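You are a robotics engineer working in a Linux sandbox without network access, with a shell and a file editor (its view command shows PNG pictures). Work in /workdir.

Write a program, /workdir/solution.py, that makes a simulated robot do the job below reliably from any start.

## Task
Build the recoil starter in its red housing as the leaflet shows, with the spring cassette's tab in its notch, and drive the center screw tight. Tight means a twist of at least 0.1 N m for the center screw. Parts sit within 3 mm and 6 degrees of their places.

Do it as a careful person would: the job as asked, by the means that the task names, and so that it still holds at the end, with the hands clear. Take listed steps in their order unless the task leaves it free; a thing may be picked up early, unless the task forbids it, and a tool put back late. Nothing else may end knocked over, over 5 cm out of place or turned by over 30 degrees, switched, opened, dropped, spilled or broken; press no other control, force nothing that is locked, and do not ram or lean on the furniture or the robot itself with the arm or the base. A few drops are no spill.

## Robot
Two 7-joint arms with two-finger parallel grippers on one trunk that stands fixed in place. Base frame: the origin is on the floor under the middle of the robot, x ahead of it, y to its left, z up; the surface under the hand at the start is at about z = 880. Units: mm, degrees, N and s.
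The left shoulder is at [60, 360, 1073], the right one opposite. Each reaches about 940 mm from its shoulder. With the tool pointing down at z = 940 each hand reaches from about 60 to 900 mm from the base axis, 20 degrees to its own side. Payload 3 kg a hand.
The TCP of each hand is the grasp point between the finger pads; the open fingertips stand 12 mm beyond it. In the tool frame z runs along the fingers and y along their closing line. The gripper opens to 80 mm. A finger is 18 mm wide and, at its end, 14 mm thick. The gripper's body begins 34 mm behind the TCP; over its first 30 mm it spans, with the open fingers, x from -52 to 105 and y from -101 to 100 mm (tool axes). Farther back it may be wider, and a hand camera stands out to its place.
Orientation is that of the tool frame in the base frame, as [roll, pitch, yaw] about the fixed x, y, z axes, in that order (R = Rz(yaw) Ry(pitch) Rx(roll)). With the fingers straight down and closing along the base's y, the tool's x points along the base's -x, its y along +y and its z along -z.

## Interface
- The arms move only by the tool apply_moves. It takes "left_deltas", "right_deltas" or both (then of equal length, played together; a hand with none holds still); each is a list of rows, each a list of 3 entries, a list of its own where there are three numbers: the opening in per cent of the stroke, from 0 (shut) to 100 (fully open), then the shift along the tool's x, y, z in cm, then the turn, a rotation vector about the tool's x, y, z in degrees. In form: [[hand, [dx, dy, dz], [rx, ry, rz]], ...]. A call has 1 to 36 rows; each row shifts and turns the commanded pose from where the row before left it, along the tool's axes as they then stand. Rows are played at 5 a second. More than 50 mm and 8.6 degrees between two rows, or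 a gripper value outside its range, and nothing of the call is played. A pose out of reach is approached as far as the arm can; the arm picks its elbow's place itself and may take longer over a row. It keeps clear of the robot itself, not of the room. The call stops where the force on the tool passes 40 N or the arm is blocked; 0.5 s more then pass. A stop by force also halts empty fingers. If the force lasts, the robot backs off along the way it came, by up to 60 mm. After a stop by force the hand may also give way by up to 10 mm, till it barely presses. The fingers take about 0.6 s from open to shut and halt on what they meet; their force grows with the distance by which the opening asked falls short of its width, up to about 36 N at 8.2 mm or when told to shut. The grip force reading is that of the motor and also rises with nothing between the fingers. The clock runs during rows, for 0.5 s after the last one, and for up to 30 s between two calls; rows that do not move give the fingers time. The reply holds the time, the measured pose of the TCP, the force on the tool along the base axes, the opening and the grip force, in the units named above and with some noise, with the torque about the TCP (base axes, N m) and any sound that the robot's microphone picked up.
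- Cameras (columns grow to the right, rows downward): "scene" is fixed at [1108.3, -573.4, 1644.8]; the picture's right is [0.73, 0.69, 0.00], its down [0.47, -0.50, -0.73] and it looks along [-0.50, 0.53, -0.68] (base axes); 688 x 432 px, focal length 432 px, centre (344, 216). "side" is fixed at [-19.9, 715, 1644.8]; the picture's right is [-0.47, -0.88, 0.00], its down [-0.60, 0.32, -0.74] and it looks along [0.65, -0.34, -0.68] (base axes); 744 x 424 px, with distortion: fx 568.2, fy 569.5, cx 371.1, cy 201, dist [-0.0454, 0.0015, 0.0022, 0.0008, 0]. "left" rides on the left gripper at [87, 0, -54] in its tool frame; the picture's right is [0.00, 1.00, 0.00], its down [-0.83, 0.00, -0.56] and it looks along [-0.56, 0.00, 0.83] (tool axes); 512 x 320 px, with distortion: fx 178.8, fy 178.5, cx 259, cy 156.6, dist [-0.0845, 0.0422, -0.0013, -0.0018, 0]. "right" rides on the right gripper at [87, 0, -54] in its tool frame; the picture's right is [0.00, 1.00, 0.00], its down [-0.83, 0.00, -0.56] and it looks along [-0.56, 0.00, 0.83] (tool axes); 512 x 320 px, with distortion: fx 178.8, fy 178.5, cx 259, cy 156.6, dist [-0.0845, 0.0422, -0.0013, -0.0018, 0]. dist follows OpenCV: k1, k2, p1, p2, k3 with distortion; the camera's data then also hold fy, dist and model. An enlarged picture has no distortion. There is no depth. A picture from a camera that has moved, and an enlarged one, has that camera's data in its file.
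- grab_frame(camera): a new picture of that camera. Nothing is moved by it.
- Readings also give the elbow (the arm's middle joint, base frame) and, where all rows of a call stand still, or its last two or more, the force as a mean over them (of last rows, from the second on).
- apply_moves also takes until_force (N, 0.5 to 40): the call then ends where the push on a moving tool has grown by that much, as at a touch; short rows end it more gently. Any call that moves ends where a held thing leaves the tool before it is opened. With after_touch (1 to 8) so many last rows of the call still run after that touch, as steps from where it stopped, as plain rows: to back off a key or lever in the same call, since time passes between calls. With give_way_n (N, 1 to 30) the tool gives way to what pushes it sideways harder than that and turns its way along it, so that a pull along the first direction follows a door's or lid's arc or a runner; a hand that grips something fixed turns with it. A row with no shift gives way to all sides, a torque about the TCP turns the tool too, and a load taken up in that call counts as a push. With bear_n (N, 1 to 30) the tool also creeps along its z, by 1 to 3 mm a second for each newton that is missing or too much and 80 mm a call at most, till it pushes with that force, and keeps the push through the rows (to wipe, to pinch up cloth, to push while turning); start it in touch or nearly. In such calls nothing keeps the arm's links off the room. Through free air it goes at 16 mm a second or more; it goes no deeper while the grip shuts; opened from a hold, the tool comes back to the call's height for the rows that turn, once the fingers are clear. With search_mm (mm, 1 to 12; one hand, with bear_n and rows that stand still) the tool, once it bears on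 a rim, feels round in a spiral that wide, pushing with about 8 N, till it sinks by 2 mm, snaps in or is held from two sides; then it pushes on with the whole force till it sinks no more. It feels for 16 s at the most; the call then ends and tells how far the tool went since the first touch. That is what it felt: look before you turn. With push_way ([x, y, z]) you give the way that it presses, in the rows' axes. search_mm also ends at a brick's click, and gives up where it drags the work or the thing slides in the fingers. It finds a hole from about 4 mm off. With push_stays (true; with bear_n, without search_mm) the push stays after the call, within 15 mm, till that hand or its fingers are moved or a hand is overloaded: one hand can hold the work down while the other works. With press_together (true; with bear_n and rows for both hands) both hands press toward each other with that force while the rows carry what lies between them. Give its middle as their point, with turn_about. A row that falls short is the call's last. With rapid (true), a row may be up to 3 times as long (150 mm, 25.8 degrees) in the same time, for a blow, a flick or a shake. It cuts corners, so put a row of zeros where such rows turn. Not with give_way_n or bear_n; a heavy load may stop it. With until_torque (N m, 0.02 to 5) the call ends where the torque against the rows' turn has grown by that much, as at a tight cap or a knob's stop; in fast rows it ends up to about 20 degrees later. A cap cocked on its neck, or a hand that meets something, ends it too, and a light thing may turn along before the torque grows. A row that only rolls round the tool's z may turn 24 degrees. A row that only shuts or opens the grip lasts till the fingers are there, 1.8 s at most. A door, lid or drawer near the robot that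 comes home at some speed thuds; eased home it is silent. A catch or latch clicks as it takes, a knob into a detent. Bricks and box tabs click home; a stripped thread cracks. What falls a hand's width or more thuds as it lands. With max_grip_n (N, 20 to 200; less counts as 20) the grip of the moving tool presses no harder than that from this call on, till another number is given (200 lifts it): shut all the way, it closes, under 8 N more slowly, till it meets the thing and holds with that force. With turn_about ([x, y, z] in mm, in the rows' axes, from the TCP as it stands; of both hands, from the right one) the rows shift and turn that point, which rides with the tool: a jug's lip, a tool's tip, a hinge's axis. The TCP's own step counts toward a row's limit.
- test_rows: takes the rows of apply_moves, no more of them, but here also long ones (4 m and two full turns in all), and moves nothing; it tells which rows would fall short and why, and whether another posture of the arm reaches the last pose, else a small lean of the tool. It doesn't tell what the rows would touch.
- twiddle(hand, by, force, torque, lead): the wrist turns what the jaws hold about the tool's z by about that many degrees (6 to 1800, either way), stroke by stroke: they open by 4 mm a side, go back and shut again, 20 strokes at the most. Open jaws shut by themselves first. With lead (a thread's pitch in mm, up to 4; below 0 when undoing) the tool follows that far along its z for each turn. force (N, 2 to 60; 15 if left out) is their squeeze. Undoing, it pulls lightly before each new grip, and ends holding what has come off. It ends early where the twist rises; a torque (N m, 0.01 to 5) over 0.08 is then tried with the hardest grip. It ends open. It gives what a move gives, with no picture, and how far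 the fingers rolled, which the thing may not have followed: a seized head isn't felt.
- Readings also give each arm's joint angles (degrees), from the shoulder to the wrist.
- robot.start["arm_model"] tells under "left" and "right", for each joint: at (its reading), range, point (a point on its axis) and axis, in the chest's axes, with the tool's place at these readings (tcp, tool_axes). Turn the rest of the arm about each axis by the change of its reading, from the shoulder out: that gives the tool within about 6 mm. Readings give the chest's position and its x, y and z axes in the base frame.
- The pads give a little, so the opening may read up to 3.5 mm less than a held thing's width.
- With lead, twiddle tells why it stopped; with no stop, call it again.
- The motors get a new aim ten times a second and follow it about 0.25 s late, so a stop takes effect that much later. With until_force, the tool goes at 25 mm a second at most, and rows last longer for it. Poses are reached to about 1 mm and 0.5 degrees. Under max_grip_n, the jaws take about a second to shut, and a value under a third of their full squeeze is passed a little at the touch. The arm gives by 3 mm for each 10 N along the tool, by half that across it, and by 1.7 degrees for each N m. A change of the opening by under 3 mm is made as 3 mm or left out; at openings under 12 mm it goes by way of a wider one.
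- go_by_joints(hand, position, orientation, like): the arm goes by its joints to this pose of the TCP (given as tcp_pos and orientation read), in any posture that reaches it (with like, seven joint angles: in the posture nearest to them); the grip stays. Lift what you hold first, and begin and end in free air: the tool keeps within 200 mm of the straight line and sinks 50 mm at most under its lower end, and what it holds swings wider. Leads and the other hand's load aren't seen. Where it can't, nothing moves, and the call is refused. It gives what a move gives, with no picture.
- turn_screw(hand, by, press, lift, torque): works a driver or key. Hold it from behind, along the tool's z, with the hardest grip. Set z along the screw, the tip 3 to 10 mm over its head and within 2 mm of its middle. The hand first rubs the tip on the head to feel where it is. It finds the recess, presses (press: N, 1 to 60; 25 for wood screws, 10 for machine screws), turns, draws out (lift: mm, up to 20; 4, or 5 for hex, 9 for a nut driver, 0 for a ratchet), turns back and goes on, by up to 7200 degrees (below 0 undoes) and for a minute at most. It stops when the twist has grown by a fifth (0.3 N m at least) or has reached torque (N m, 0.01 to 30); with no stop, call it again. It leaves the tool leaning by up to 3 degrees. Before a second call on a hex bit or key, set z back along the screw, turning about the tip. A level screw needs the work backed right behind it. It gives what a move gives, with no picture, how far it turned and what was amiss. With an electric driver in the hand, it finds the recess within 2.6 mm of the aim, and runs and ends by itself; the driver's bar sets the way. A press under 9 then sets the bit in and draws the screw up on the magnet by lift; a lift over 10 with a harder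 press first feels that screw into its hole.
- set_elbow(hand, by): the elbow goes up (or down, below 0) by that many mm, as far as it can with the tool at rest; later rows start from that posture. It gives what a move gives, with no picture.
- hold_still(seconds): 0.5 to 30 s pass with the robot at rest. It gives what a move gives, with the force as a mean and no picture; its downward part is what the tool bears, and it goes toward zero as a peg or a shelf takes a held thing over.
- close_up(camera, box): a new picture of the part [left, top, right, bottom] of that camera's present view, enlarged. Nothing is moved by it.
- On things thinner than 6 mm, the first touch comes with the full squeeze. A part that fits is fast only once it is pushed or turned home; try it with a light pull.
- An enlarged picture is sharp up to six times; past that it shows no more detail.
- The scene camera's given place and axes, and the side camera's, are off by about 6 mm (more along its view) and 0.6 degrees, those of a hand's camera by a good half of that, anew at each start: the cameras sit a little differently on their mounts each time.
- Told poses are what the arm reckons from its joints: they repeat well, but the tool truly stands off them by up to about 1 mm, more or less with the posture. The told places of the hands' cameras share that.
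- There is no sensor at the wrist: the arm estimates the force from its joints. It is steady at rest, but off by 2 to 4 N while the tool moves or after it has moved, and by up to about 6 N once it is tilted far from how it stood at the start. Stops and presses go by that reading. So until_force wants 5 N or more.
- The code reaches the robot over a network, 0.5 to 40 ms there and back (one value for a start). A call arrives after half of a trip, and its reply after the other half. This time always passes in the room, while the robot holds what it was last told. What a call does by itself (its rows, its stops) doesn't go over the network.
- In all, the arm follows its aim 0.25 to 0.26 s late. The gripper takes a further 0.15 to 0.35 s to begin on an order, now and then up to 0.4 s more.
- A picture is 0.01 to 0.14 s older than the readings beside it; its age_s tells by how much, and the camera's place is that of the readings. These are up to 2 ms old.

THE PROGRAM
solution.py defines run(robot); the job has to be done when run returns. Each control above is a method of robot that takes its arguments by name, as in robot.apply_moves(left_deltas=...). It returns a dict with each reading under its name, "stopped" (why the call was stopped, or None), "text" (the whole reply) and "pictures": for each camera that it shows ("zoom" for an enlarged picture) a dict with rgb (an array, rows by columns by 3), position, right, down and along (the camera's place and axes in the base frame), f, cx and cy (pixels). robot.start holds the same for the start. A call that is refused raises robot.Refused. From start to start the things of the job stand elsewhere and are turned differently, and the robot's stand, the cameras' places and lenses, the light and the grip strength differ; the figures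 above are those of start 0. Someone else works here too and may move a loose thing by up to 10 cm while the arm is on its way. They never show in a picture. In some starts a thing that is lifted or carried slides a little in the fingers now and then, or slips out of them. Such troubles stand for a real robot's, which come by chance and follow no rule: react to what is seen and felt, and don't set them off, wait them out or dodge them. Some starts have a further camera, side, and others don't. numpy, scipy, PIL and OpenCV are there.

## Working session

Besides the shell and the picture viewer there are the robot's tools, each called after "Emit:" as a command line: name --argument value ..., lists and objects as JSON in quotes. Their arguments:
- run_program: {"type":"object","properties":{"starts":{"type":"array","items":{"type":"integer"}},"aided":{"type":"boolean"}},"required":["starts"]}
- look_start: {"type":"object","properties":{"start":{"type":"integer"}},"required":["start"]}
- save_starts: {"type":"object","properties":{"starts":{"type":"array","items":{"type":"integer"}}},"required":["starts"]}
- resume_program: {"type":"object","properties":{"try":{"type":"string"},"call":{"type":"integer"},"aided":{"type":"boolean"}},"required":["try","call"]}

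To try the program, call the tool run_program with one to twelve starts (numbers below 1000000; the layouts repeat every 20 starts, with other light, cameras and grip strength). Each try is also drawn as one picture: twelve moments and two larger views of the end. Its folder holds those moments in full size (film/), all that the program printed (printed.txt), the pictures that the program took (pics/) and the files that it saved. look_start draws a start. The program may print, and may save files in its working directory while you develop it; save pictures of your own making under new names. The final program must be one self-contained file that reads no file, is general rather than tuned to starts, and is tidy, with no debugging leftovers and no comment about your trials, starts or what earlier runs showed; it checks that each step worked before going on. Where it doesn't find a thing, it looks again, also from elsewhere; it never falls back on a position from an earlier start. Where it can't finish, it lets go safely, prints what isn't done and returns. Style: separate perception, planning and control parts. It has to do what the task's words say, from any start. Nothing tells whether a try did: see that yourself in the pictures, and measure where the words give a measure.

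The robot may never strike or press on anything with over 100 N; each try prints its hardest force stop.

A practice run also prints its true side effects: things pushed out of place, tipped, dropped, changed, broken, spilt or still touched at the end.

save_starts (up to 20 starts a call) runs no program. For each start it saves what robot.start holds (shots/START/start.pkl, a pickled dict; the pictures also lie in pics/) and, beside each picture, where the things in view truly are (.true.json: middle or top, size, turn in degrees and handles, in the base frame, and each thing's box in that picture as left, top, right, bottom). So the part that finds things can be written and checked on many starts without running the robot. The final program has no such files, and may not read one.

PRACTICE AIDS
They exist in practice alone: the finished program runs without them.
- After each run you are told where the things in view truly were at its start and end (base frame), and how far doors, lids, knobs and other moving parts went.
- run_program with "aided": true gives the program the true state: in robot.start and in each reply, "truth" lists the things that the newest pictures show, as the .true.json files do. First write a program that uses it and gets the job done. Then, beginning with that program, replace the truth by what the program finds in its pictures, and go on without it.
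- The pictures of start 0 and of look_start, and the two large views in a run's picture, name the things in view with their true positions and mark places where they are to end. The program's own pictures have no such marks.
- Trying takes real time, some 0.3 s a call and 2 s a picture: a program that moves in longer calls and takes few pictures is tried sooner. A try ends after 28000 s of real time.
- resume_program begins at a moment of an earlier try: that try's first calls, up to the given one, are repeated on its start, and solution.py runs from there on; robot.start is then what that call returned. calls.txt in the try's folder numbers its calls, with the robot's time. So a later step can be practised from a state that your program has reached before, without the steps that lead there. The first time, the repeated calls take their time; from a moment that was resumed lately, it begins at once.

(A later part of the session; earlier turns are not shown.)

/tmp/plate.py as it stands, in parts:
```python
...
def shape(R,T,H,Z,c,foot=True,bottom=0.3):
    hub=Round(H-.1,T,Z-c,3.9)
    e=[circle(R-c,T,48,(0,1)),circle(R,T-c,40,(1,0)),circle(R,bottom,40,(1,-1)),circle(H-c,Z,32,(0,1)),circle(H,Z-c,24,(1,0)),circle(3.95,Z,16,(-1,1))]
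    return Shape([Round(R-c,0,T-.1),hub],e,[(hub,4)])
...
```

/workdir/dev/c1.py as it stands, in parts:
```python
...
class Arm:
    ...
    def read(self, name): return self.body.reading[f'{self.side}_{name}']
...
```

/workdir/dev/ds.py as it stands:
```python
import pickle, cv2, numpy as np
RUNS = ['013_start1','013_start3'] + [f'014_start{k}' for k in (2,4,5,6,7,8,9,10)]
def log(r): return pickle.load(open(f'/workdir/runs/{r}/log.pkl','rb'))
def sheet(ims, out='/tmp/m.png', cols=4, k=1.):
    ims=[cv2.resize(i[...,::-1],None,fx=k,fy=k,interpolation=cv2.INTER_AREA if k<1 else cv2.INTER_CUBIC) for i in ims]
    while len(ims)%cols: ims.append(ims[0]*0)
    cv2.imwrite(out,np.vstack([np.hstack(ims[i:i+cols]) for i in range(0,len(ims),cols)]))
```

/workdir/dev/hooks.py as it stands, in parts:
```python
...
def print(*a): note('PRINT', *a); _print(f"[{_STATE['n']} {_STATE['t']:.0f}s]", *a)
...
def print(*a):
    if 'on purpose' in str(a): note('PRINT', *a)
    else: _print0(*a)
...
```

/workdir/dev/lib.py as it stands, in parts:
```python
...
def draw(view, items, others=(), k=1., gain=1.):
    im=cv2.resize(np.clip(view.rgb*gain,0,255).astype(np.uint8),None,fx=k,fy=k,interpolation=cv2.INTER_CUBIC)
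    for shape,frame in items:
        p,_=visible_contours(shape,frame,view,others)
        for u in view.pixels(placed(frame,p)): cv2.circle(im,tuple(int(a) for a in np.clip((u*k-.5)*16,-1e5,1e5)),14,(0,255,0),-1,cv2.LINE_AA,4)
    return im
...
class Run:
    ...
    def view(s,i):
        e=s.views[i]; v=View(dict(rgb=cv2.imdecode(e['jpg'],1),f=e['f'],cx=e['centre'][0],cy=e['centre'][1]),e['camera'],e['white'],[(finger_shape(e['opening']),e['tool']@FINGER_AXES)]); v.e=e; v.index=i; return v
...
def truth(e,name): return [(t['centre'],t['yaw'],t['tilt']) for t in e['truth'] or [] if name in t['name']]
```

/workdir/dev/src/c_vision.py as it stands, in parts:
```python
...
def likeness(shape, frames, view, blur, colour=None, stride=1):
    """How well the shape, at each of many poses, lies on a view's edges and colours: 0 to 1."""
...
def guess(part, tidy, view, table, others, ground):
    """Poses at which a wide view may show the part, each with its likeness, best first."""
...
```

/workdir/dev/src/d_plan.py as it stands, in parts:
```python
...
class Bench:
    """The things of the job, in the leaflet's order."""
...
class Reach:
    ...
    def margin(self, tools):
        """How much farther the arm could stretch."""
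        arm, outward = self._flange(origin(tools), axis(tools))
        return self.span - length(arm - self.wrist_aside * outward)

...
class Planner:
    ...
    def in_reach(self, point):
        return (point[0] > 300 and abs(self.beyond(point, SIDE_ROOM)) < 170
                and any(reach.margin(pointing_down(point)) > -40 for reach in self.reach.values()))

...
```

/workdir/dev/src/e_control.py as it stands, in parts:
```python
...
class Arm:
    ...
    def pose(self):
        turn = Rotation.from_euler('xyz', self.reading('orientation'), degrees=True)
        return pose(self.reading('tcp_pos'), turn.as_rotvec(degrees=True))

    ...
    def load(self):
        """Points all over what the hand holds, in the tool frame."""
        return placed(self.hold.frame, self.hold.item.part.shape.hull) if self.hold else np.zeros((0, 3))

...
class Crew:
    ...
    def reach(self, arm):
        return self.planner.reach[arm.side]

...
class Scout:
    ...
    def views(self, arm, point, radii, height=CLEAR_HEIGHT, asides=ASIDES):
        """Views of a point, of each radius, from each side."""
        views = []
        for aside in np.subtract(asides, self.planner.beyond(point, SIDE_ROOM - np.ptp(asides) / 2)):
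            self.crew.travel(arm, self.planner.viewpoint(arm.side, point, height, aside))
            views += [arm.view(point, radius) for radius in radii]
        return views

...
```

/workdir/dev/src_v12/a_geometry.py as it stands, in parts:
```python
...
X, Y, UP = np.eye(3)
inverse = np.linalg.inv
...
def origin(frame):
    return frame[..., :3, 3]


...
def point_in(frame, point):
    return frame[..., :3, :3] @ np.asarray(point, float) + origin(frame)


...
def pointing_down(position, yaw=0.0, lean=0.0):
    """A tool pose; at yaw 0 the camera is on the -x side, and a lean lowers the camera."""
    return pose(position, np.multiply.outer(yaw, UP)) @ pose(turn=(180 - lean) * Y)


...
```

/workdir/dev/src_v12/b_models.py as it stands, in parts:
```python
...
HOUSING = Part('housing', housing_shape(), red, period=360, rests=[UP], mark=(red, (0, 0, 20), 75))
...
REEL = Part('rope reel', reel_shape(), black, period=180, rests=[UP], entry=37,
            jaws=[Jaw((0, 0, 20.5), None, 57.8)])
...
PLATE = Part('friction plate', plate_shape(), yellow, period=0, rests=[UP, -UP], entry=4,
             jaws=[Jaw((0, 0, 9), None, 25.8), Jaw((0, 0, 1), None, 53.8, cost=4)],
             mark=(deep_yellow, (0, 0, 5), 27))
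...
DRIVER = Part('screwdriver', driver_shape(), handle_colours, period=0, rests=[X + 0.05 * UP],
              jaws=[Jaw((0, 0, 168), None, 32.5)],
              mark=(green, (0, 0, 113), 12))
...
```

```bash
cd /workdir; for s in 2 4 5 6 9 10; do echo "== $s"; grep -E "DROPPED|LEANING|PRINT|HOMING|REMOVAL|NUDGE|TAKEN screwd|STROKE|force on the tool (passed|was)" runs/065_start$s/events.txt | awk '/screwdriver/{p=1} p' | grep -v "on purpose" | cut -c1-170 | head -36; done
```

```text
== 2
[370 660s] TAKEN screwdriver right [ 21.  38.   4.  86. -36.  77. -49.] tilt 87.0
[397 699s] DROPPED screwdriver [([756.0, -46.0, 1048.0], 61.0, 101)]
[417 737s] LEANING 0.77 [ 755.6  -41.6 1050.7] 12.0 [([756.0, -46.0, 1047.0], 61.0, 101)]
[417 737s] HOMING screwdriver ('right', 32.5, [-1.3, 4.8, 168.3, 82.5, 107.5, -38.5], 'cost', 31.4, 'goal', [692.2, -348.3, 895.3, -14.6, 115.8, 121.7], 'twist', np.float
[433 766s] TAKEN screwdriver right [ 32.  47.   6.  46. -46.  96. 114.] tilt 87.0
[458 808s] TAKEN screwdriver right [  6.  41.  26.  85. -49.  83. -44.] tilt 87.0
[485 846s] DROPPED screwdriver [([760.0, -42.0, 1049.0], 60.0, 74)]
[505 885s] LEANING 0.77 [ 755.4  -55.2 1047.2] 20.0 [([757.0, -48.0, 1048.0], 61.0, 71)]
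[505 885s] HOMING screwdriver ('right', 32.5, [-1.5, 5.4, 171.2, 76.5, 99.7, -44.2], 'cost', 22.2, 'goal', [692.2, -348.3, 895.3, -14.6, 115.8, 121.7], 'twist', np.float6
[519 910s] TAKEN screwdriver right [ 38.  42.  -7.  57. -41.  89. 118.] tilt 87.0
[544 952s] TAKEN screwdriver right [ 15.  39.  12.  85. -40.  79. -48.] tilt 86.0
[574 992s] DROPPED screwdriver [([784.0, -4.0, 1049.0], -145.0, 74)]
[594 1032s] LEANING 0.62 [ 780.4   13.4 1044.5] 21.0 [([784.0, -4.0, 1049.0], -145.0, 74)]
[594 1032s] HOMING screwdriver ('right', 32.5, [-2.8, -4.9, 171.2, -61.8, 107.1, 35.7], 'cost', 18.4, 'goal', [692.2, -348.3, 895.3, -84.7, 23.2, 23.4], 'twist', np.float
[602 1049s]    ! apply_moves ['stopped in row 5 (right hand): the force on the tool passed its limit at 44 N (the readings are from after the stop); the commande']
[603 1050s] PRINT Trying again: the right hand met something.
[620 1079s] LEANING 0.73 [ 789.6  -10.1 1050.6] 13.0 [([783.0, -2.0, 1049.0], -141.0, 75)]
[620 1079s] HOMING screwdriver ('right', 32.5, [-4.9, -2.8, 171.2, -31.3, 116.8, 18.1], 'cost', 22.3, 'goal', [692.2, -348.3, 895.3, -78.0, 45.6, 47.1], 'twist', np.float
[634 1105s] PRINT Trying again: the fingers did not get a hold on the screwdriver.
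[651 1136s] LEANING 0.39 [ 740.7  -27.7 1048.9] 16.0 [([835.0, 87.0, 913.0], -151.0, 167)]
[680 1188s] HOMING screwdriver None 0.2s
[680 1188s] REMOVAL screwdriver ('left', np.float64(24.0), [12.8, -1.8, 97.0, -87.6, -3.3, 136.9], 'cost', 36.8, 'goal', [439.8, 0.3, 887.5, 124.0, -0.2, 130.3], 'twist',
[693 1215s] PRINT Trying again: the fingers did not get a hold on the screwdriver.
[710 1245s] NUDGE screwdriver ('left', 0, [9.7, -0.1, -0.7, 67.0, -54.0, -85.0], 'cost', 42.1, 'goal', [720.8, 107.1, 937.3, -131.8, -20.6, -103.9], 'twist', np.float64(-
[724 1281s] HOMING screwdriver None 0.2s
[724 1281s] REMOVAL screwdriver ('left', np.float64(21.0), [12.7, -4.0, 97.6, -17.5, -65.2, -5.2], 'cost', 42.7, 'goal', [555.2, -102.3, 887.5, -62.2, -70.2, -65.4], 'twi
[737 1310s] TAKEN screwdriver left [ -16.   67.   59.   65.  -50.   55. -145.] tilt 101.0
[769 1359s] TAKEN screwdriver right [ 51.  45.  -1.  76. -26.  89. -38.] tilt 89.0
[802 1414s] STROKE True 0.05 [770.1 -18.7 964.1]
[831 1463s] HOMING screwdriver ('right', 32.5, [4.0, -0.0, 168.0, -127.3, 0.0, 127.3], 'cost', 2.1, 'goal', [692.2, -348.3, 895.3, -67.6, -66.8, -71.1], 'twist', np.float
[844 1486s] TAKEN screwdriver right [ 79.  33. -41. 106.  32.  50. -72.] tilt 87.0
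[865 1515s] PRINT The starter is built and its screw is tight.
== 4
[349 613s] TAKEN screwdriver right [ 21.  39.   5.  85. -37.  78. -49.] tilt 87.0
[374 652s] DROPPED screwdriver [([765.0, -49.0, 1048.0], 94.0, 100)]
[394 691s] LEANING 0.93 [ 767.8  -47.3 1051.4] 14.0 [([765.0, -49.0, 1048.0], 94.0, 100)]
[394 691s] HOMING screwdriver ('right', 32.5, [-3.5, 6.0, 166.0, 66.7, 115.6, -31.1], 'cost', 29.6, 'goal', [694.1, -347.5, 895.3, -28.3, 107.4, 112.5], 'twist', np.float
[407 717s] TAKEN screwdriver right [ 30.  39.   5.  60. -46.  82. 105.] tilt 87.0
[433 758s] TAKEN screwdriver right [  9.  39.  21.  86. -45.  81. -46.] tilt 86.0
[453 791s] DROPPED screwdriver [([740.0, -133.0, 925.0], 83.0, 19)]
[473 829s] LEANING 0.37 [ 777.1  -16.6 1054. ] 3.0 [([740.0, -133.0, 925.0], 83.0, 19)]
[497 868s] HOMING screwdriver ('right', 32.5, [7.6, 2.0, 166.6, 10.5, -79.5, 12.5], 'cost', 8.5, 'goal', [694.1, -347.5, 895.3, -60.1, -77.7, -82.1], 'twist', np.float64(
[509 891s] TAKEN screwdriver right [-10.  31.  26. 105. -29.  36. -47.] tilt 101.0
[531 932s] TAKEN screwdriver right [ 10.  40.  19.  84. -44.  82. -46.] tilt 86.0
[558 970s] DROPPED screwdriver [([757.0, -46.0, 1048.0], 73.0, 100)]
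[578 1009s] LEANING 0.84 [ 758.7  -35.4 1051. ] 9.0 [([757.0, -46.0, 1048.0], 73.0, 100)]
[578 1009s] HOMING screwdriver ('right', 32.5, [-3.5, 6.0, 166.0, 66.7, 115.6, -31.1], 'cost', 35.1, 'goal', [694.1, -347.5, 895.3, -28.3, 107.4, 112.5], 'twist', np.floa
[592 1034s] TAKEN screwdriver right [ 19.  38.  26.  66. -64.  85. 115.] tilt 87.0
[612 1072s] TAKEN screwdriver right [ -2.  45.  37.  82. -55.  89. -41.] tilt 87.0
[655 1136s] STROKE True -0.4 [768.2 -19.2 965.5]
[676 1169s] PRINT The starter is built and its screw is tight.
== 5
[367 633s] TAKEN screwdriver right [ 21.  38.   5.  86. -37.  78. -49.] tilt 87.0
[407 684s] DROPPED screwdriver [([772.0, 1.0, 1049.0], -103.0, 73)]
[427 722s] LEANING 0.68 [ 772.3   15.3 1046.9] 20.0 [([772.0, 1.0, 1049.0], -103.0, 73)]
[427 722s] HOMING screwdriver ('right', 32.5, [-1.5, -5.4, 171.2, -76.5, 99.7, 44.2], 'cost', 19.2, 'goal', [691.7, -348.5, 896.9, -86.7, 11.9, 11.5], 'twist', np.float64
[440 747s] TAKEN screwdriver right [ 17.  37.  11.  68.  28.  51. -65.] tilt 87.0
[468 787s] TAKEN screwdriver right [ 33.  38. -11.  86. -27.  74. -54.] tilt 86.0
[488 818s] DROPPED screwdriver [([778.0, -1.0, 1049.0], -119.0, 72)]
[508 856s] LEANING 0.72 [ 779.2    0.  1050.6] 14.0 [([778.0, -1.0, 1049.0], -119.0, 72)]
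[508 856s] HOMING screwdriver ('right', 32.5, [-2.8, -4.9, 171.2, -61.8, 107.1, 35.7], 'cost', 22.7, 'goal', [691.7, -348.5, 896.9, -85.0, 23.3, 23.4], 'twist', np.float6
[520 879s] TAKEN screwdriver right [ 28.  31.  -4.  79.  45.  38. -64.] tilt 87.0
[544 915s] TAKEN screwdriver right [ 44.  41. -24.  86. -19.  73. -58.] tilt 87.0
[581 962s] DROPPED screwdriver [([635.0, -14.0, 895.0], 45.0, 79)]
[601 1002s] LEANING 0.41 [ 777.2  -10.6 1053.5] 3.0 [([635.0, -14.0, 895.0], 45.0, 79)]
[624 1042s] TAKEN screwdriver right [ 141.  -42. -120.  125. -104.   12. -118.] tilt 89.0
[654 1094s] STROKE True -0.1 [768.7 -17.  964.2]
[684 1148s] HOMING screwdriver ('right', 32.5, [4.0, -0.0, 168.0, -0.0, -90.0, -0.0], 'cost', 2.5, 'goal', [691.7, -348.5, 896.9, -67.8, -67.1, -71.0], 'twist', np.float6
[697 1164s] TAKEN screwdriver right [ 17.  23.  14. 112.  -8.  47.  -7.] tilt 89.0
[720 1198s] PRINT The starter is built and its screw is tight.
== 6
[370 636s] TAKEN screwdriver right [ 21.  39.   4.  86. -38.  78. -49.] tilt 88.0
[396 674s] DROPPED screwdriver [([758.0, -46.0, 1048.0], 65.0, 100)]
[416 711s] LEANING 0.93 [ 759.   -44.3 1051.8] 13.0 [([758.0, -46.0, 1048.0], 65.0, 101)]
[416 711s] HOMING screwdriver ('right', 32.5, [-4.4, 7.7, 167.6, 66.7, 115.6, -31.1], 'cost', 34.5, 'goal', [694.9, -350.3, 896.5, -28.7, 108.5, 111.7], 'twist', np.float
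[432 740s] TAKEN screwdriver right [ 28.  35.  10.  68. -50.  78. 112.] tilt 88.0
[461 784s] TAKEN screwdriver right [  6.  41.  25.  85. -49.  83. -44.] tilt 88.0
[487 822s] DROPPED screwdriver [([748.0, -41.0, 1047.0], 29.0, 79)]
[507 860s] LEANING 0.84 [ 747.4  -48.2 1048.7] 18.0 [([748.0, -41.0, 1047.0], 29.0, 78)]
[507 860s] HOMING screwdriver ('right', 32.5, [-2.3, 8.5, 167.6, 82.5, 107.5, -38.5], 'cost', 33.6, 'goal', [694.9, -350.3, 896.5, -15.0, 117.2, 120.8], 'twist', np.float
[515 877s]    ! apply_moves ['stopped in row 3 (right hand): the force on the tool passed its limit at 46 N (the readings are from after the stop); the commande']
[516 878s] PRINT Trying again: the right hand met something.
[533 909s] LEANING 0.86 [ 743.7  -49.5 1048.7] 21.0 [([745.0, -41.0, 1047.0], 28.0, 77)]
[533 909s] HOMING screwdriver ('right', 32.5, [0.0, 8.8, 167.6, 97.5, 97.5, -45.5], 'cost', 31.7, 'goal', [694.9, -350.3, 896.5, 0.4, 125.1, 129.0], 'twist', np.float64(-
[542 928s] PRINT Trying again: the right hand met something.
[559 959s] LEANING 0.87 [ 740.2  -42.9 1048.8] 19.0 [([744.0, -43.0, 1046.0], 29.0, 77)]
[559 959s] HOMING screwdriver ('right', 32.5, [-2.3, 8.5, 167.6, 82.5, 107.5, -38.5], 'cost', 36.2, 'goal', [694.9, -350.3, 896.5, -15.0, 117.2, 120.8], 'twist', np.float
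[573 985s] TAKEN screwdriver right [ 65.  42. -44.  70. -21.  76. 118.] tilt 88.0
[597 1025s] TAKEN screwdriver right [ 32.  36. -11.  89. -26.  71. -56.] tilt 83.0
[637 1074s] DROPPED screwdriver [([742.0, -130.0, 927.0], 80.0, 45)]
[657 1113s] LEANING 0.36 [ 784.6  -21.8 1055.9] 9.0 [([742.0, -130.0, 927.0], 80.0, 45)]
[667 1130s] HOMING screwdriver ('right', 32.5, [7.7, 2.1, 168.0, 11.8, -89.4, 11.8], 'cost', 7.1, 'goal', [694.9, -350.3, 896.5, -60.7, -78.6, -81.4], 'twist', np.float64
[680 1152s] TAKEN screwdriver right [ 14.  26.  -1. 109.   2.  28. -64.] tilt 99.0
[706 1196s] TAKEN screwdriver right [ 30.  41.  -8.  81. -26.  80. -50.] tilt 87.0
[743 1248s] STROKE True 0.05 [768.1 -20.7 966.2]
[766 1283s] PRINT The starter is built and its screw is tight.
== 9
[379 665s] TAKEN screwdriver right [ 21.  38.   4.  86. -37.  78. -49.] tilt 87.0
[404 701s] DROPPED screwdriver [([749.0, -40.0, 1048.0], 46.0, 100)]
[424 739s] LEANING 0.70 [ 751.9  -43.1 1049. ] 16.0 [([748.0, -42.0, 1047.0], 47.0, 101)]
[424 739s] HOMING screwdriver ('right', 32.5, [-1.3, 4.8, 168.3, 82.5, 107.5, -38.5], 'cost', 29.7, 'goal', [693.5, -349.0, 895.9, -14.8, 116.0, 121.8], 'twist', np.float
[441 767s] TAKEN screwdriver right [ 38.  42.  -5.  55. -39.  89. 118.] tilt 87.0
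[469 812s] TAKEN screwdriver right [ 15.  38.  12.  85. -40.  79. -48.] tilt 87.0
[498 852s] DROPPED screwdriver [([826.0, -1.0, 937.0], 157.0, 56)]
[518 890s] LEANING 0.48 [ 763.2    1.1 1050.7] 15.0 [([826.0, -1.0, 937.0], 157.0, 56)]
[561 951s] PRINT Trying again: the screwdriver is nowhere to be seen.
[613 1023s] PRINT Trying again: the screwdriver is nowhere to be seen.
[638 1052s] HOMING screwdriver ('right', 32.5, [5.9, 1.6, 165.8, 9.2, -69.6, 13.1], 'cost', 14.4, 'goal', [693.5, -349.0, 895.9, -60.0, -77.6, -82.1], 'twist', np.float64
[654 1082s] TAKEN screwdriver right [  17.   64.   13.   45.  -26.   43. -124.] tilt 82.0
[683 1132s] TAKEN screwdriver right [ 23.  38.   2.  85. -35.  78. -50.] tilt 87.0
[707 1168s] DROPPED screwdriver [([862.0, 5.0, 922.0], -136.0, 23)]
[727 1208s] LEANING 0.44 [ 740.1  -12.  1051.9] 17.0 [([862.0, 5.0, 922.0], -136.0, 23)]
[772 1276s] PRINT Trying again: the screwdriver is nowhere to be seen.
[820 1342s] PRINT Trying again: the screwdriver is nowhere to be seen.
[868 1402s] PRINT Stopped: too much went wrong, and now the screwdriver is nowhere to be seen. Not done: drive the screw tight, put the screwdriver back.
== 10
[528 869s] TAKEN screwdriver right [ 21.  38.   5.  86. -37.  78. -49.] tilt 87.0
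[553 906s] DROPPED screwdriver [([791.0, -28.0, 1049.0], -178.0, 84)]
[573 944s] LEANING 0.79 [ 793.2  -22.9 1050.4] 15.0 [([791.0, -28.0, 1049.0], -178.0, 84)]
[573 944s] HOMING screwdriver ('right', 32.5, [-5.6, 0.0, 171.2, 0.0, 120.0, -0.0], 'cost', 21.5, 'goal', [692.4, -348.7, 895.4, -66.7, 67.2, 70.4], 'twist', np.float64(-
[589 972s] TAKEN screwdriver right [ 25.  30.   0.  82. -37.  28.  53.] tilt 87.0
[611 1007s] PRINT Trying again: the fingers did not get a hold on the screwdriver.
[633 1036s] PRINT Trying again: the fingers did not get a hold on the screwdriver.
[656 1066s] TAKEN screwdriver right [ 14.  39.  13.  85. -41.  80. -48.] tilt 86.0
[694 1114s] DROPPED screwdriver [([758.0, -43.0, 1049.0], 44.0, 89)]
[699 1126s] PRINT Trying again: the right hand was stopped on its way.
[715 1154s] LEANING 0.52 [ 785.5  -61.1 1043.6] 31.0 [([811.0, -145.0, 917.0], 138.0, 80)]
[725 1171s] HOMING screwdriver ('right', 32.5, [6.3, 1.7, 168.0, 119.3, 15.7, -119.3], 'cost', 5.3, 'goal', [692.4, -348.7, 895.4, -59.8, -77.5, -82.2], 'twist', np.float
[736 1189s] PRINT Trying again: the fingers did not get a hold on the screwdriver.
[747 1202s] HOMING screwdriver ('right', 32.5, [6.3, 1.7, 168.0, 119.3, 15.7, -119.3], 'cost', 5.5, 'goal', [692.4, -348.7, 895.4, -59.8, -77.5, -82.2], 'twist', np.float
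[758 1221s] TAKEN screwdriver right [ 4. 62. 10. 46.  8. 66. 52.] tilt 100.0
[760 1224s] PRINT Trying again: the screwdriver slipped out of the fingers.
[773 1239s] HOMING screwdriver ('right', 32.5, [6.2, 1.7, 166.9, 107.9, 14.2, -128.6], 'cost', 7.8, 'goal', [692.4, -348.7, 895.4, -59.8, -77.5, -82.2], 'twist', np.float
[784 1257s] PRINT Trying again: the fingers did not get a hold on the screwdriver.
[795 1270s] HOMING screwdriver ('right', 32.5, [6.2, 1.7, 166.9, 10.5, -79.5, 12.5], 'cost', 7.9, 'goal', [692.4, -348.7, 895.4, -59.8, -77.5, -82.2], 'twist', np.float64
[804 1291s] TAKEN screwdriver right [   1.   66.   25.   43.  -15.   63. -133.] tilt 98.0
[830 1337s] TAKEN screwdriver right [ 19.  39.   8.  85. -38.  79. -48.] tilt 87.0
[848 1369s] DROPPED screwdriver [([777.0, -1.0, 1049.0], -120.0, 73)]
[868 1406s] LEANING 0.86 [ 778.5    1.6 1050. ] 15.0 [([777.0, -1.0, 1049.0], -120.0, 73)]
[868 1406s] HOMING screwdriver ('right', 32.5, [-2.8, -4.9, 171.2, -61.8, 107.1, 35.7], 'cost', 21.9, 'goal', [692.4, -348.7, 895.4, -84.7, 23.0, 23.7], 'twist', np.float
[885 1436s] TAKEN screwdriver right [ 14.  32.  14.  79.  32.  35. -57.] tilt 87.0
[909 1472s] TAKEN screwdriver right [ 31.  38.  -8.  86. -30.  75. -53.] tilt 87.0
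[911 1475s] PRINT Trying again: the screwdriver slipped out of the fingers.
[928 1508s] LEANING 0.52 [ 778.2  -11.8 1054.4] 3.0 [([694.0, -235.0, 904.0], -88.0, 22)]
[938 1521s] REMOVAL screwdriver ('right', 32.5, [4.0, -0.0, 168.0, -127.3, 0.0, 127.3], 'cost', 1.9, 'goal', [439.1, -4.2, 888.5, -122.8, -2.6, -129.1], 'twist', np.float
[951 1550s] TAKEN screwdriver right [ 21.  28.  -6. 102.   8.  50. -82.] tilt 86.0
[955 1559s] PRINT Trying again: the screwdriver slipped out of the fingers.
[987 1607s] TAKEN screwdriver right [ 37.  56. -14.  54.  24. 106.  19.] tilt 87.0
[1016 1655s] STROKE True 0.31 [768.9 -21.1 964.5]
[1041 1694s] HOMING screwdriver ('right', 32.5, [4.0, -0.0, 168.0, -127.3, 0.0, 127.3], 'cost', 1.5, 'goal', [692.4, -348.7, 895.4, -67.3, -66.8, -71.0], 'twist', np.floa
[1055 1715s] TAKEN screwdriver right [ 64.  32. -33. 104.  21.  48.  17.] tilt 87.0
[1078 1746s] PRINT The starter is built and its screw is tight.
```

```bash
cd /workdir; cat > /tmp/v.py <<'EOF'
__name__='x'
exec(open('/workdir/dev/lib.py').read())
import re
cases=[]
for s in (2,4,5,6,9,10):
    R=Run(f'065_start{s}')
    ks=[k for k,f in enumerate(R.fits) if f['caller']=='leaning']
    for k in ks:
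        f=R.fits[k]; V=[R.view(i) for i in f['views']]
        # aligned cameras: redo
        al=[g for g in R.fits[k-4:k]]
        for v,(a,b) in zip(V,(al[:2],al[2:])):
            for g in (a,b):
                if g['support']>0.4: v.camera=g['frame']@inverse(g['pose'])@v.camera
        cases.append((s,k,V,f,truth(V[-1].e,'driver'),al))
pickle.dump([(s,k,[(v.rgb.astype(np.uint8),v.focal,v.centre,v.camera,v.white,v.e['opening'],v.e['tool']) for v in V],f['pose'],f['support'],t,al[1]['frame']) for s,k,V,f,t,al in cases],open('/tmp/lean.pkl','wb'))
ims=[]
for i,(s,k,V,f,t,al) in enumerate(cases):
    print(i,s,k,round(f['support'],2),point_in(f['pose'],DRIVER.shape.middle),origin(f['pose']),t,[round(g['support'],2) for g in al], np.mean([likeness(DRIVER.shape,f['pose'][None],v,0.8,DRIVER.colour) for v in V]).round(2))
for i in (2,7,8,22):
    s,k,V,f,t,al=cases[i]
    ims+=[draw(v,[(DRIVER.shape,f['pose'])]) for v in V]
sheet(ims,cols=2)
EOF
OMP_NUM_THREADS=1 python /tmp/v.py
```

```text
0 2 94 0.77 [ 755.65  -41.61 1050.66] [768.85 -23.94 949.91] [([756.0, -46.0, 1047.0], 61.0, 101)] [np.float32(0.92), np.float32(0.82), np.float32(0.86), np.float32(0.91)] 0.25
1 2 113 0.77 [ 755.39  -55.25 1047.2 ] [768.71 -22.62 950.27] [([757.0, -48.0, 1048.0], 61.0, 71)] [np.float32(0.97), np.float32(0.86), np.float32(0.86), np.float32(0.95)] 0.25
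2 2 132 0.62 [ 780.42   13.38 1044.5 ] [768.35 -21.99 948.37] [([784.0, -4.0, 1049.0], -145.0, 74)] [np.float32(0.94), np.float32(0.75), np.float32(0.87), np.float32(0.93)] 0.24
3 2 139 0.73 [ 789.58  -10.06 1050.63] [768.29 -20.94 950.3 ] [([783.0, -2.0, 1049.0], -141.0, 75)] [np.float32(0.93), np.float32(0.75), np.float32(0.86), np.float32(0.86)] 0.24
4 2 146 0.39 [ 740.7   -27.7  1048.92] [768.46 -21.86 949.76] [([835.0, 87.0, 913.0], -151.0, 167)] [np.float32(0.94), np.float32(0.82), np.float32(0.83), np.float32(0.91)] 0.11
5 4 93 0.93 [ 767.79  -47.33 1051.41] [768.43 -21.99 951.43] [([765.0, -49.0, 1048.0], 94.0, 100)] [np.float32(0.93), np.float32(0.95), np.float32(0.94), np.float32(0.86)] 0.27
6 4 107 0.37 [ 777.08  -16.64 1053.99] [781.89 -18.87 950.99] [([740.0, -133.0, 925.0], 83.0, 19)] [np.float32(0.94), np.float32(0.98), np.float32(0.93), np.float32(0.98)] 0.14
7 4 130 0.84 [ 758.68  -35.42 1050.98] [769.05 -23.92 949.01] [([757.0, -46.0, 1048.0], 73.0, 100)] [np.float32(0.93), np.float32(0.91), np.float32(0.87), np.float32(0.86)] 0.25
8 5 98 0.68 [ 772.34   15.32 1046.89] [768.   -19.96 950.07] [([772.0, 1.0, 1049.0], -103.0, 73)] [np.float32(0.88), np.float32(0.84), np.float32(0.82), np.float32(0.84)] 0.26
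9 5 112 0.72 [ 779.21    0.02 1050.57] [769.36 -22.3  950.36] [([778.0, -1.0, 1049.0], -119.0, 72)] [np.float32(0.88), np.float32(0.93), np.float32(0.82), np.float32(0.8)] 0.25
10 5 136 0.41 [ 777.22  -10.55 1053.5 ] [781.05  -8.03 950.46] [([635.0, -14.0, 895.0], 45.0, 79)] [np.float32(0.94), np.float32(0.93), np.float32(0.83), np.float32(0.93)] 0.12
11 6 93 0.93 [ 758.96  -44.28 1051.76] [769.36 -23.78 951.21] [([758.0, -46.0, 1048.0], 65.0, 101)] [np.float32(0.87), np.float32(0.91), np.float32(0.86), np.float32(1.0)] 0.25
12 6 112 0.84 [ 747.39  -48.19 1048.7 ] [768.88 -24.41 950.67] [([748.0, -41.0, 1047.0], 29.0, 78)] [np.float32(0.88), np.float32(0.89), np.float32(0.87), np.float32(0.95)] 0.26
13 6 119 0.86 [ 743.68  -49.47 1048.73] [766.85 -19.71 952.73] [([745.0, -41.0, 1047.0], 28.0, 77)] [np.float32(0.89), np.float32(0.89), np.float32(0.85), np.float32(0.93)] 0.26
14 6 126 0.87 [ 740.18  -42.92 1048.79] [768.47 -23.55 951.52] [([744.0, -43.0, 1046.0], 29.0, 77)] [np.float32(0.85), np.float32(0.86), np.float32(0.84), np.float32(0.98)] 0.26
15 6 150 0.36 [ 784.59  -21.84 1055.88] [777.36  -6.69 954.11] [([742.0, -130.0, 927.0], 80.0, 45)] [np.float32(0.91), np.float32(0.93), np.float32(0.85), np.float32(0.98)] 0.14
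16 9 97 0.7 [ 751.89  -43.13 1048.96] [770.38 -21.9  949.74] [([748.0, -42.0, 1047.0], 47.0, 101)] [np.float32(0.95), np.float32(0.71), np.float32(0.87), np.float32(0.82)] 0.26
17 9 116 0.48 [ 763.22    1.11 1050.7 ] [785.53 -13.09 951.  ] [([826.0, -1.0, 937.0], 157.0, 56)] [np.float32(0.95), np.float32(0.93), np.float32(0.83), np.float32(0.95)] 0.12
18 9 139 0.44 [ 740.06  -12.01 1051.94] [767.58 -23.02 953.15] [([862.0, 5.0, 922.0], -136.0, 23)] [np.float32(0.96), np.float32(0.91), np.float32(0.86), np.float32(0.95)] 0.12
19 10 130 0.79 [ 793.16  -22.9  1050.41] [767.23 -19.76 950.63] [([791.0, -28.0, 1049.0], -178.0, 84)] [np.float32(0.91), np.float32(0.84), np.float32(0.87), np.float32(0.89)] 0.26
20 10 160 0.52 [ 785.54  -61.12 1043.58] [774.5   -9.57 954.93] [([811.0, -145.0, 917.0], 138.0, 80)] [np.float32(0.89), np.float32(0.95), np.float32(0.91), np.float32(0.98)] 0.15
21 10 184 0.86 [ 778.51    1.61 1049.99] [768.21 -22.44 950.22] [([777.0, -1.0, 1049.0], -120.0, 73)] [np.float32(0.9), np.float32(0.93), np.float32(0.91), np.float32(0.91)] 0.27
22 10 193 0.52 [ 778.16  -11.8  1054.42] [783.07 -14.19 951.42] [([694.0, -235.0, 904.0], -88.0, 22)] [np.float32(0.91), np.float32(0.93), np.float32(0.88), np.float32(1.0)] 0.14
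```

View /tmp/m.png

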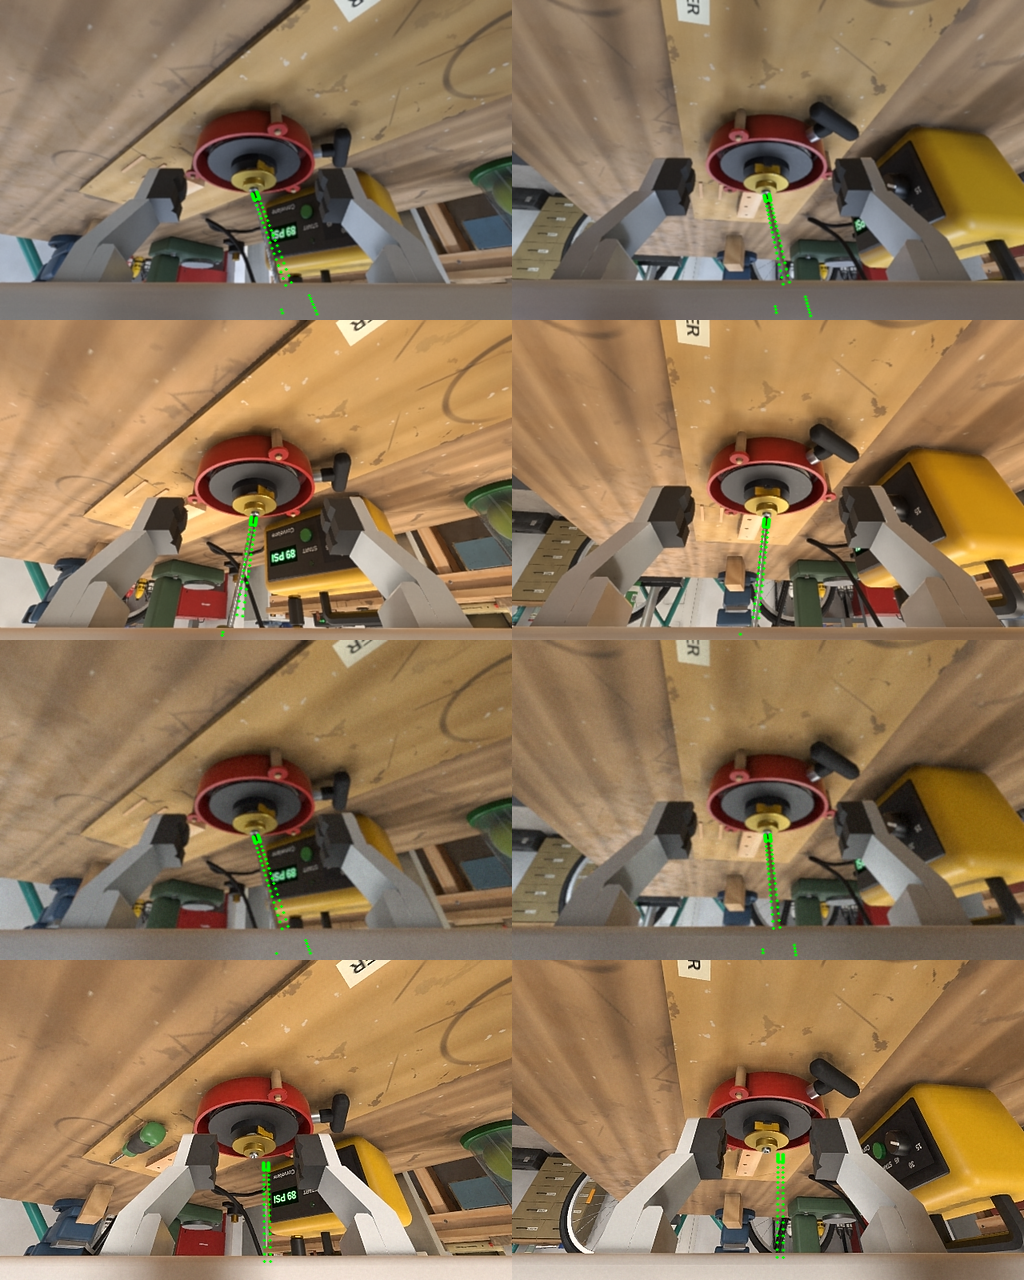

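```bash
cd /workdir; awk '/^\[707 /{p=1} p' runs/065_start9/events.txt | cut -c1-210 | grep -v "align" | head -32; cat > /tmp/v.py <<'EOF'
__name__='x'
exec(open('/workdir/dev/lib.py').read())
R=Run('065_start9')
idx=[i for i,e in enumerate(R.views) if 727<e['n']<775]
print([(i,R.views[i]['n'],R.views[i]['tags'][:2]) for i in idx])
sheet([R.view(i).rgb.astype(np.uint8) for i in idx[:6]],cols=2)
EOF
OMP_NUM_THREADS=1 python /tmp/v.py
```

```text
[707 1168s] DROPPED screwdriver [([862.0, 5.0, 922.0], -136.0, 23)]
[707 1168s] PRINT Trying again: (dropped on purpose).
[717 1184s]   #134 track rim follow_board sup 0.90 [769.8, -20.7, 888.7, 0.0, -0.3, 0.1] d [-0.4  0.3 -0.3 -0.   0.   0.4] 0.2s
[727 1208s]   #139 refine screwdriver leaning sup 0.44 [767.6, -23.0, 953.2, -6.2, -15.5, 0.1] d [-0.1  1.7 -0.1  0.8 -0.6  0.3] 0.0s
[727 1208s] LEANING 0.44 [ 740.1  -12.  1051.9] 17.0 [([862.0, 5.0, 922.0], -136.0, 23)]
[733 1218s]   guess screwdriver 179 [([795.0, -54.0, 969.0], 117, 0.55), ([948.0, -123.0, 887.0], 48, 0.3), ([965.0, -231.0, 948.0], 87, 0.25)] 1.1s
[735 1221s]   guess screwdriver 180 [] 0.0s
[737 1224s]   guess screwdriver 181 [([803.0, -94.0, 1013.0], 127, 0.49), ([976.0, -520.0, 902.0], 51, 0.15)] 0.8s
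[742 1233s]   guess screwdriver 182 [([786.0, -52.0, 961.0], 113, 0.64), ([928.0, 66.0, 908.0], 43, 0.52)] 0.8s
[747 1240s]   guess screwdriver 183 [] 0.0s
[752 1246s]   guess screwdriver 184 [] 0.0s
[757 1253s]   guess screwdriver 185 [] 0.0s
[759 1255s]   guess screwdriver 186 [] 0.0s
[764 1261s]   guess screwdriver 187 [] 0.0s
[766 1265s]   guess screwdriver 188 [] 0.0s
[770 1274s]   guess screwdriver 189 [] 0.0s
[772 1276s]   guess screwdriver 190 [] 0.0s
[772 1276s] PRINT Trying again: the screwdriver is nowhere to be seen.
[781 1288s]   #140 track rim follow_board sup 0.87 [769.6, -20.4, 889.3, 0.0, -0.2, 0.2] d [-0.6 -0.4  0.3 -0.   0.  -0.4] 0.2s
[783 1289s]   guess screwdriver 194 [([782.0, -60.0, 987.0], 119, 0.58), ([957.0, -122.0, 882.0], 49, 0.29), ([965.0, -231.0, 949.0], 87, 0.25)] 1.1s
[785 1292s]   guess screwdriver 195 [] 0.0s
[787 1295s]   guess screwdriver 196 [([822.0, -62.0, 991.0], 128, 0.57), ([1013.0, -542.0, 877.0], 54, 0.23)] 0.8s
[792 1304s]   guess screwdriver 197 [([781.0, -45.0, 970.0], 114, 0.63), ([931.0, 66.0, 890.0], 42, 0.37)] 0.7s
[797 1313s]   guess screwdriver 198 [] 0.0s
[802 1319s]   guess screwdriver 199 [] 0.0s
[807 1326s]   guess screwdriver 200 [] 0.0s
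[809 1328s]   guess screwdriver 201 [] 0.0s
[814 1335s]   guess screwdriver 202 [] 0.0s
[816 1338s]   guess screwdriver 203 [] 0.0s
[818 1340s]   guess screwdriver 204 [] 0.0s
[820 1342s]   guess screwdriver 205 [] 0.0s
[820 1342s] PRINT Trying again: the screwdriver is nowhere to be seen.
[(179, 733, ['overview', 'search']), (180, 735, ['overview', 'search']), (181, 737, ['overview', 'search']), (182, 742, ['overview', 'search']), (183, 747, ['overview', 'search']), (184, 752, ['overview', 'search']), (185, 757, ['overview', 'search']), (186, 759, ['overview', 'search']), (187, 764, ['overview', 'search']), (188, 766, ['overview', 'search']), (189, 770, ['overview', 'search']), (190, 772, ['overview', 'search'])]
```

View /tmp/m.png

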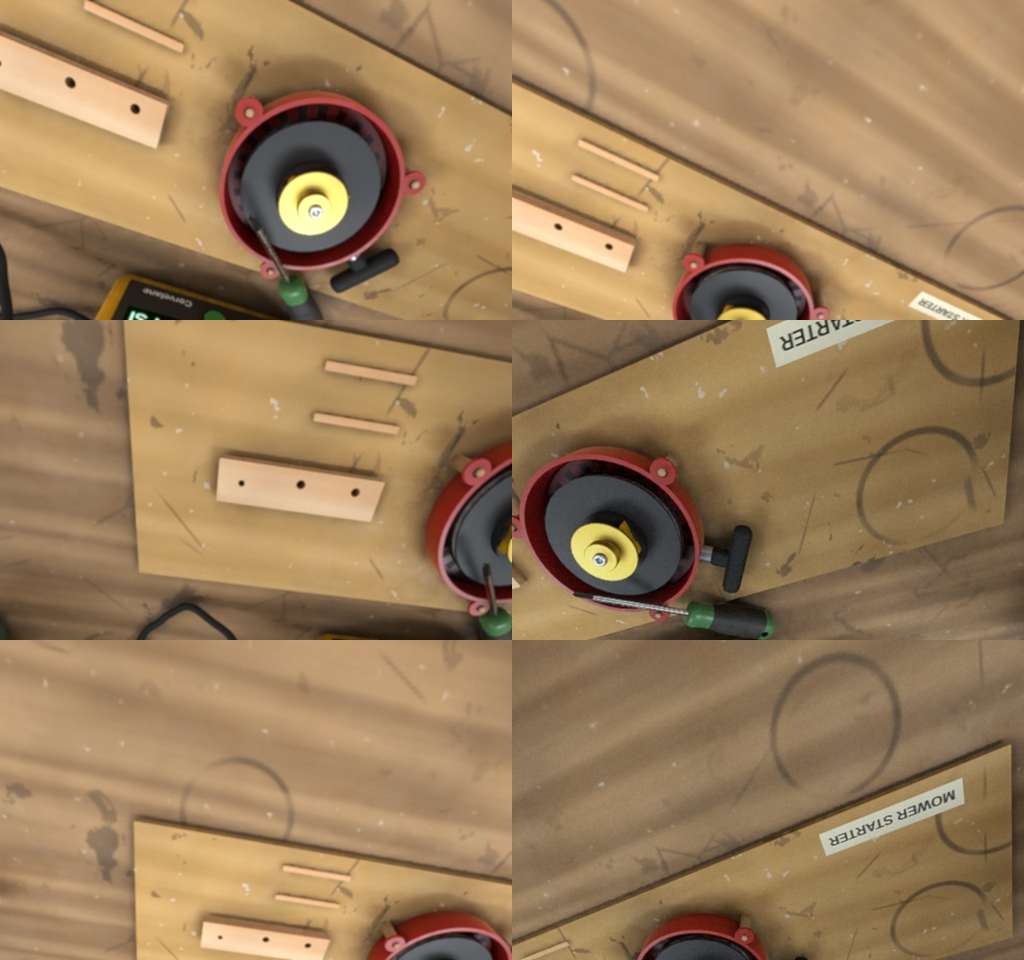

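```bash
cd /workdir; cat > /tmp/v.py <<'EOF'
__name__='x'
exec(open('/workdir/dev/lib.py').read())
start=pickle.load(open(sorted(glob.glob('shots/*/start.pkl'))[0],'rb'))
b=Bench(); b.housing.pose=pose((768,-20,889)); P=Planner(start,b)
for p in [(862,5,922),(826,-1,937),(835,87,913),(929,-50,928),(900,-50,928),(880,-150,900),(880,100,900),(900,-20,900),(850,-20,895),(870,-20,895)]:
    print(p,[round(r.margin(pointing_down(np.array(p,float)))) for r in P.reach.values()],P.in_reach(np.array(p,float)))
R=Run('065_start9')
b=Bench(); b.housing.pose=pose((769.8,-20.7,888.9))
oth=[(HOUSING.shape,b.housing.pose),(REEL.shape,b.housing.pose@pose(15*UP)),(PLATE.shape,b.housing.pose@pose(48*UP))]
for i in (179,181,182,194,197):
    for f,s in guess(DRIVER,False,R.view(i),880,oth,b.ground)[:3]:
        m=point_in(f,DRIVER.shape.middle); print(i,m.round(),round(s,2),max(round(r.margin(pointing_down(m))) for r in P.reach.values()))
print(P.reach['left'].wrist_back,P.reach['left'].span)
EOF
OMP_NUM_THREADS=1 python /tmp/v.py
```

```text
(862, 5, 922) [-72, -76] False
(826, -1, 937) [-43, -42] False
(835, 87, 913) [-16, -89] True
(929, -50, 928) [-156, -118] False
(900, -50, 928) [-130, -90] False
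(880, -150, 900) [-159, -40] True
(880, 100, 900) [-54, -134] False
(900, -20, 900) [-116, -100] False
(850, -20, 895) [-70, -53] False
(870, -20, 895) [-88, -72] False
179 [863.   8. 921.] 0.56 -72
179 [883. -71. 967.] 0.27 -71
179 [ 936. -132.  952.] 0.25 -102
181 [845. -23. 952.] 0.49 -52
181 [ 918. -465.  967.] 0.15 -63
182 [854.  13. 931.] 0.63 -62
182 [861.  88. 983.] 0.52 -48
194 [855.   1. 931.] 0.57 -68
194 [899. -70. 949.] 0.29 -85
194 [ 934. -133.  954.] 0.25 -101
197 [857.   9. 925.] 0.64 -66
197 [940.  76. 882.] 0.26 -118
207.00617 719.4155139713171
```

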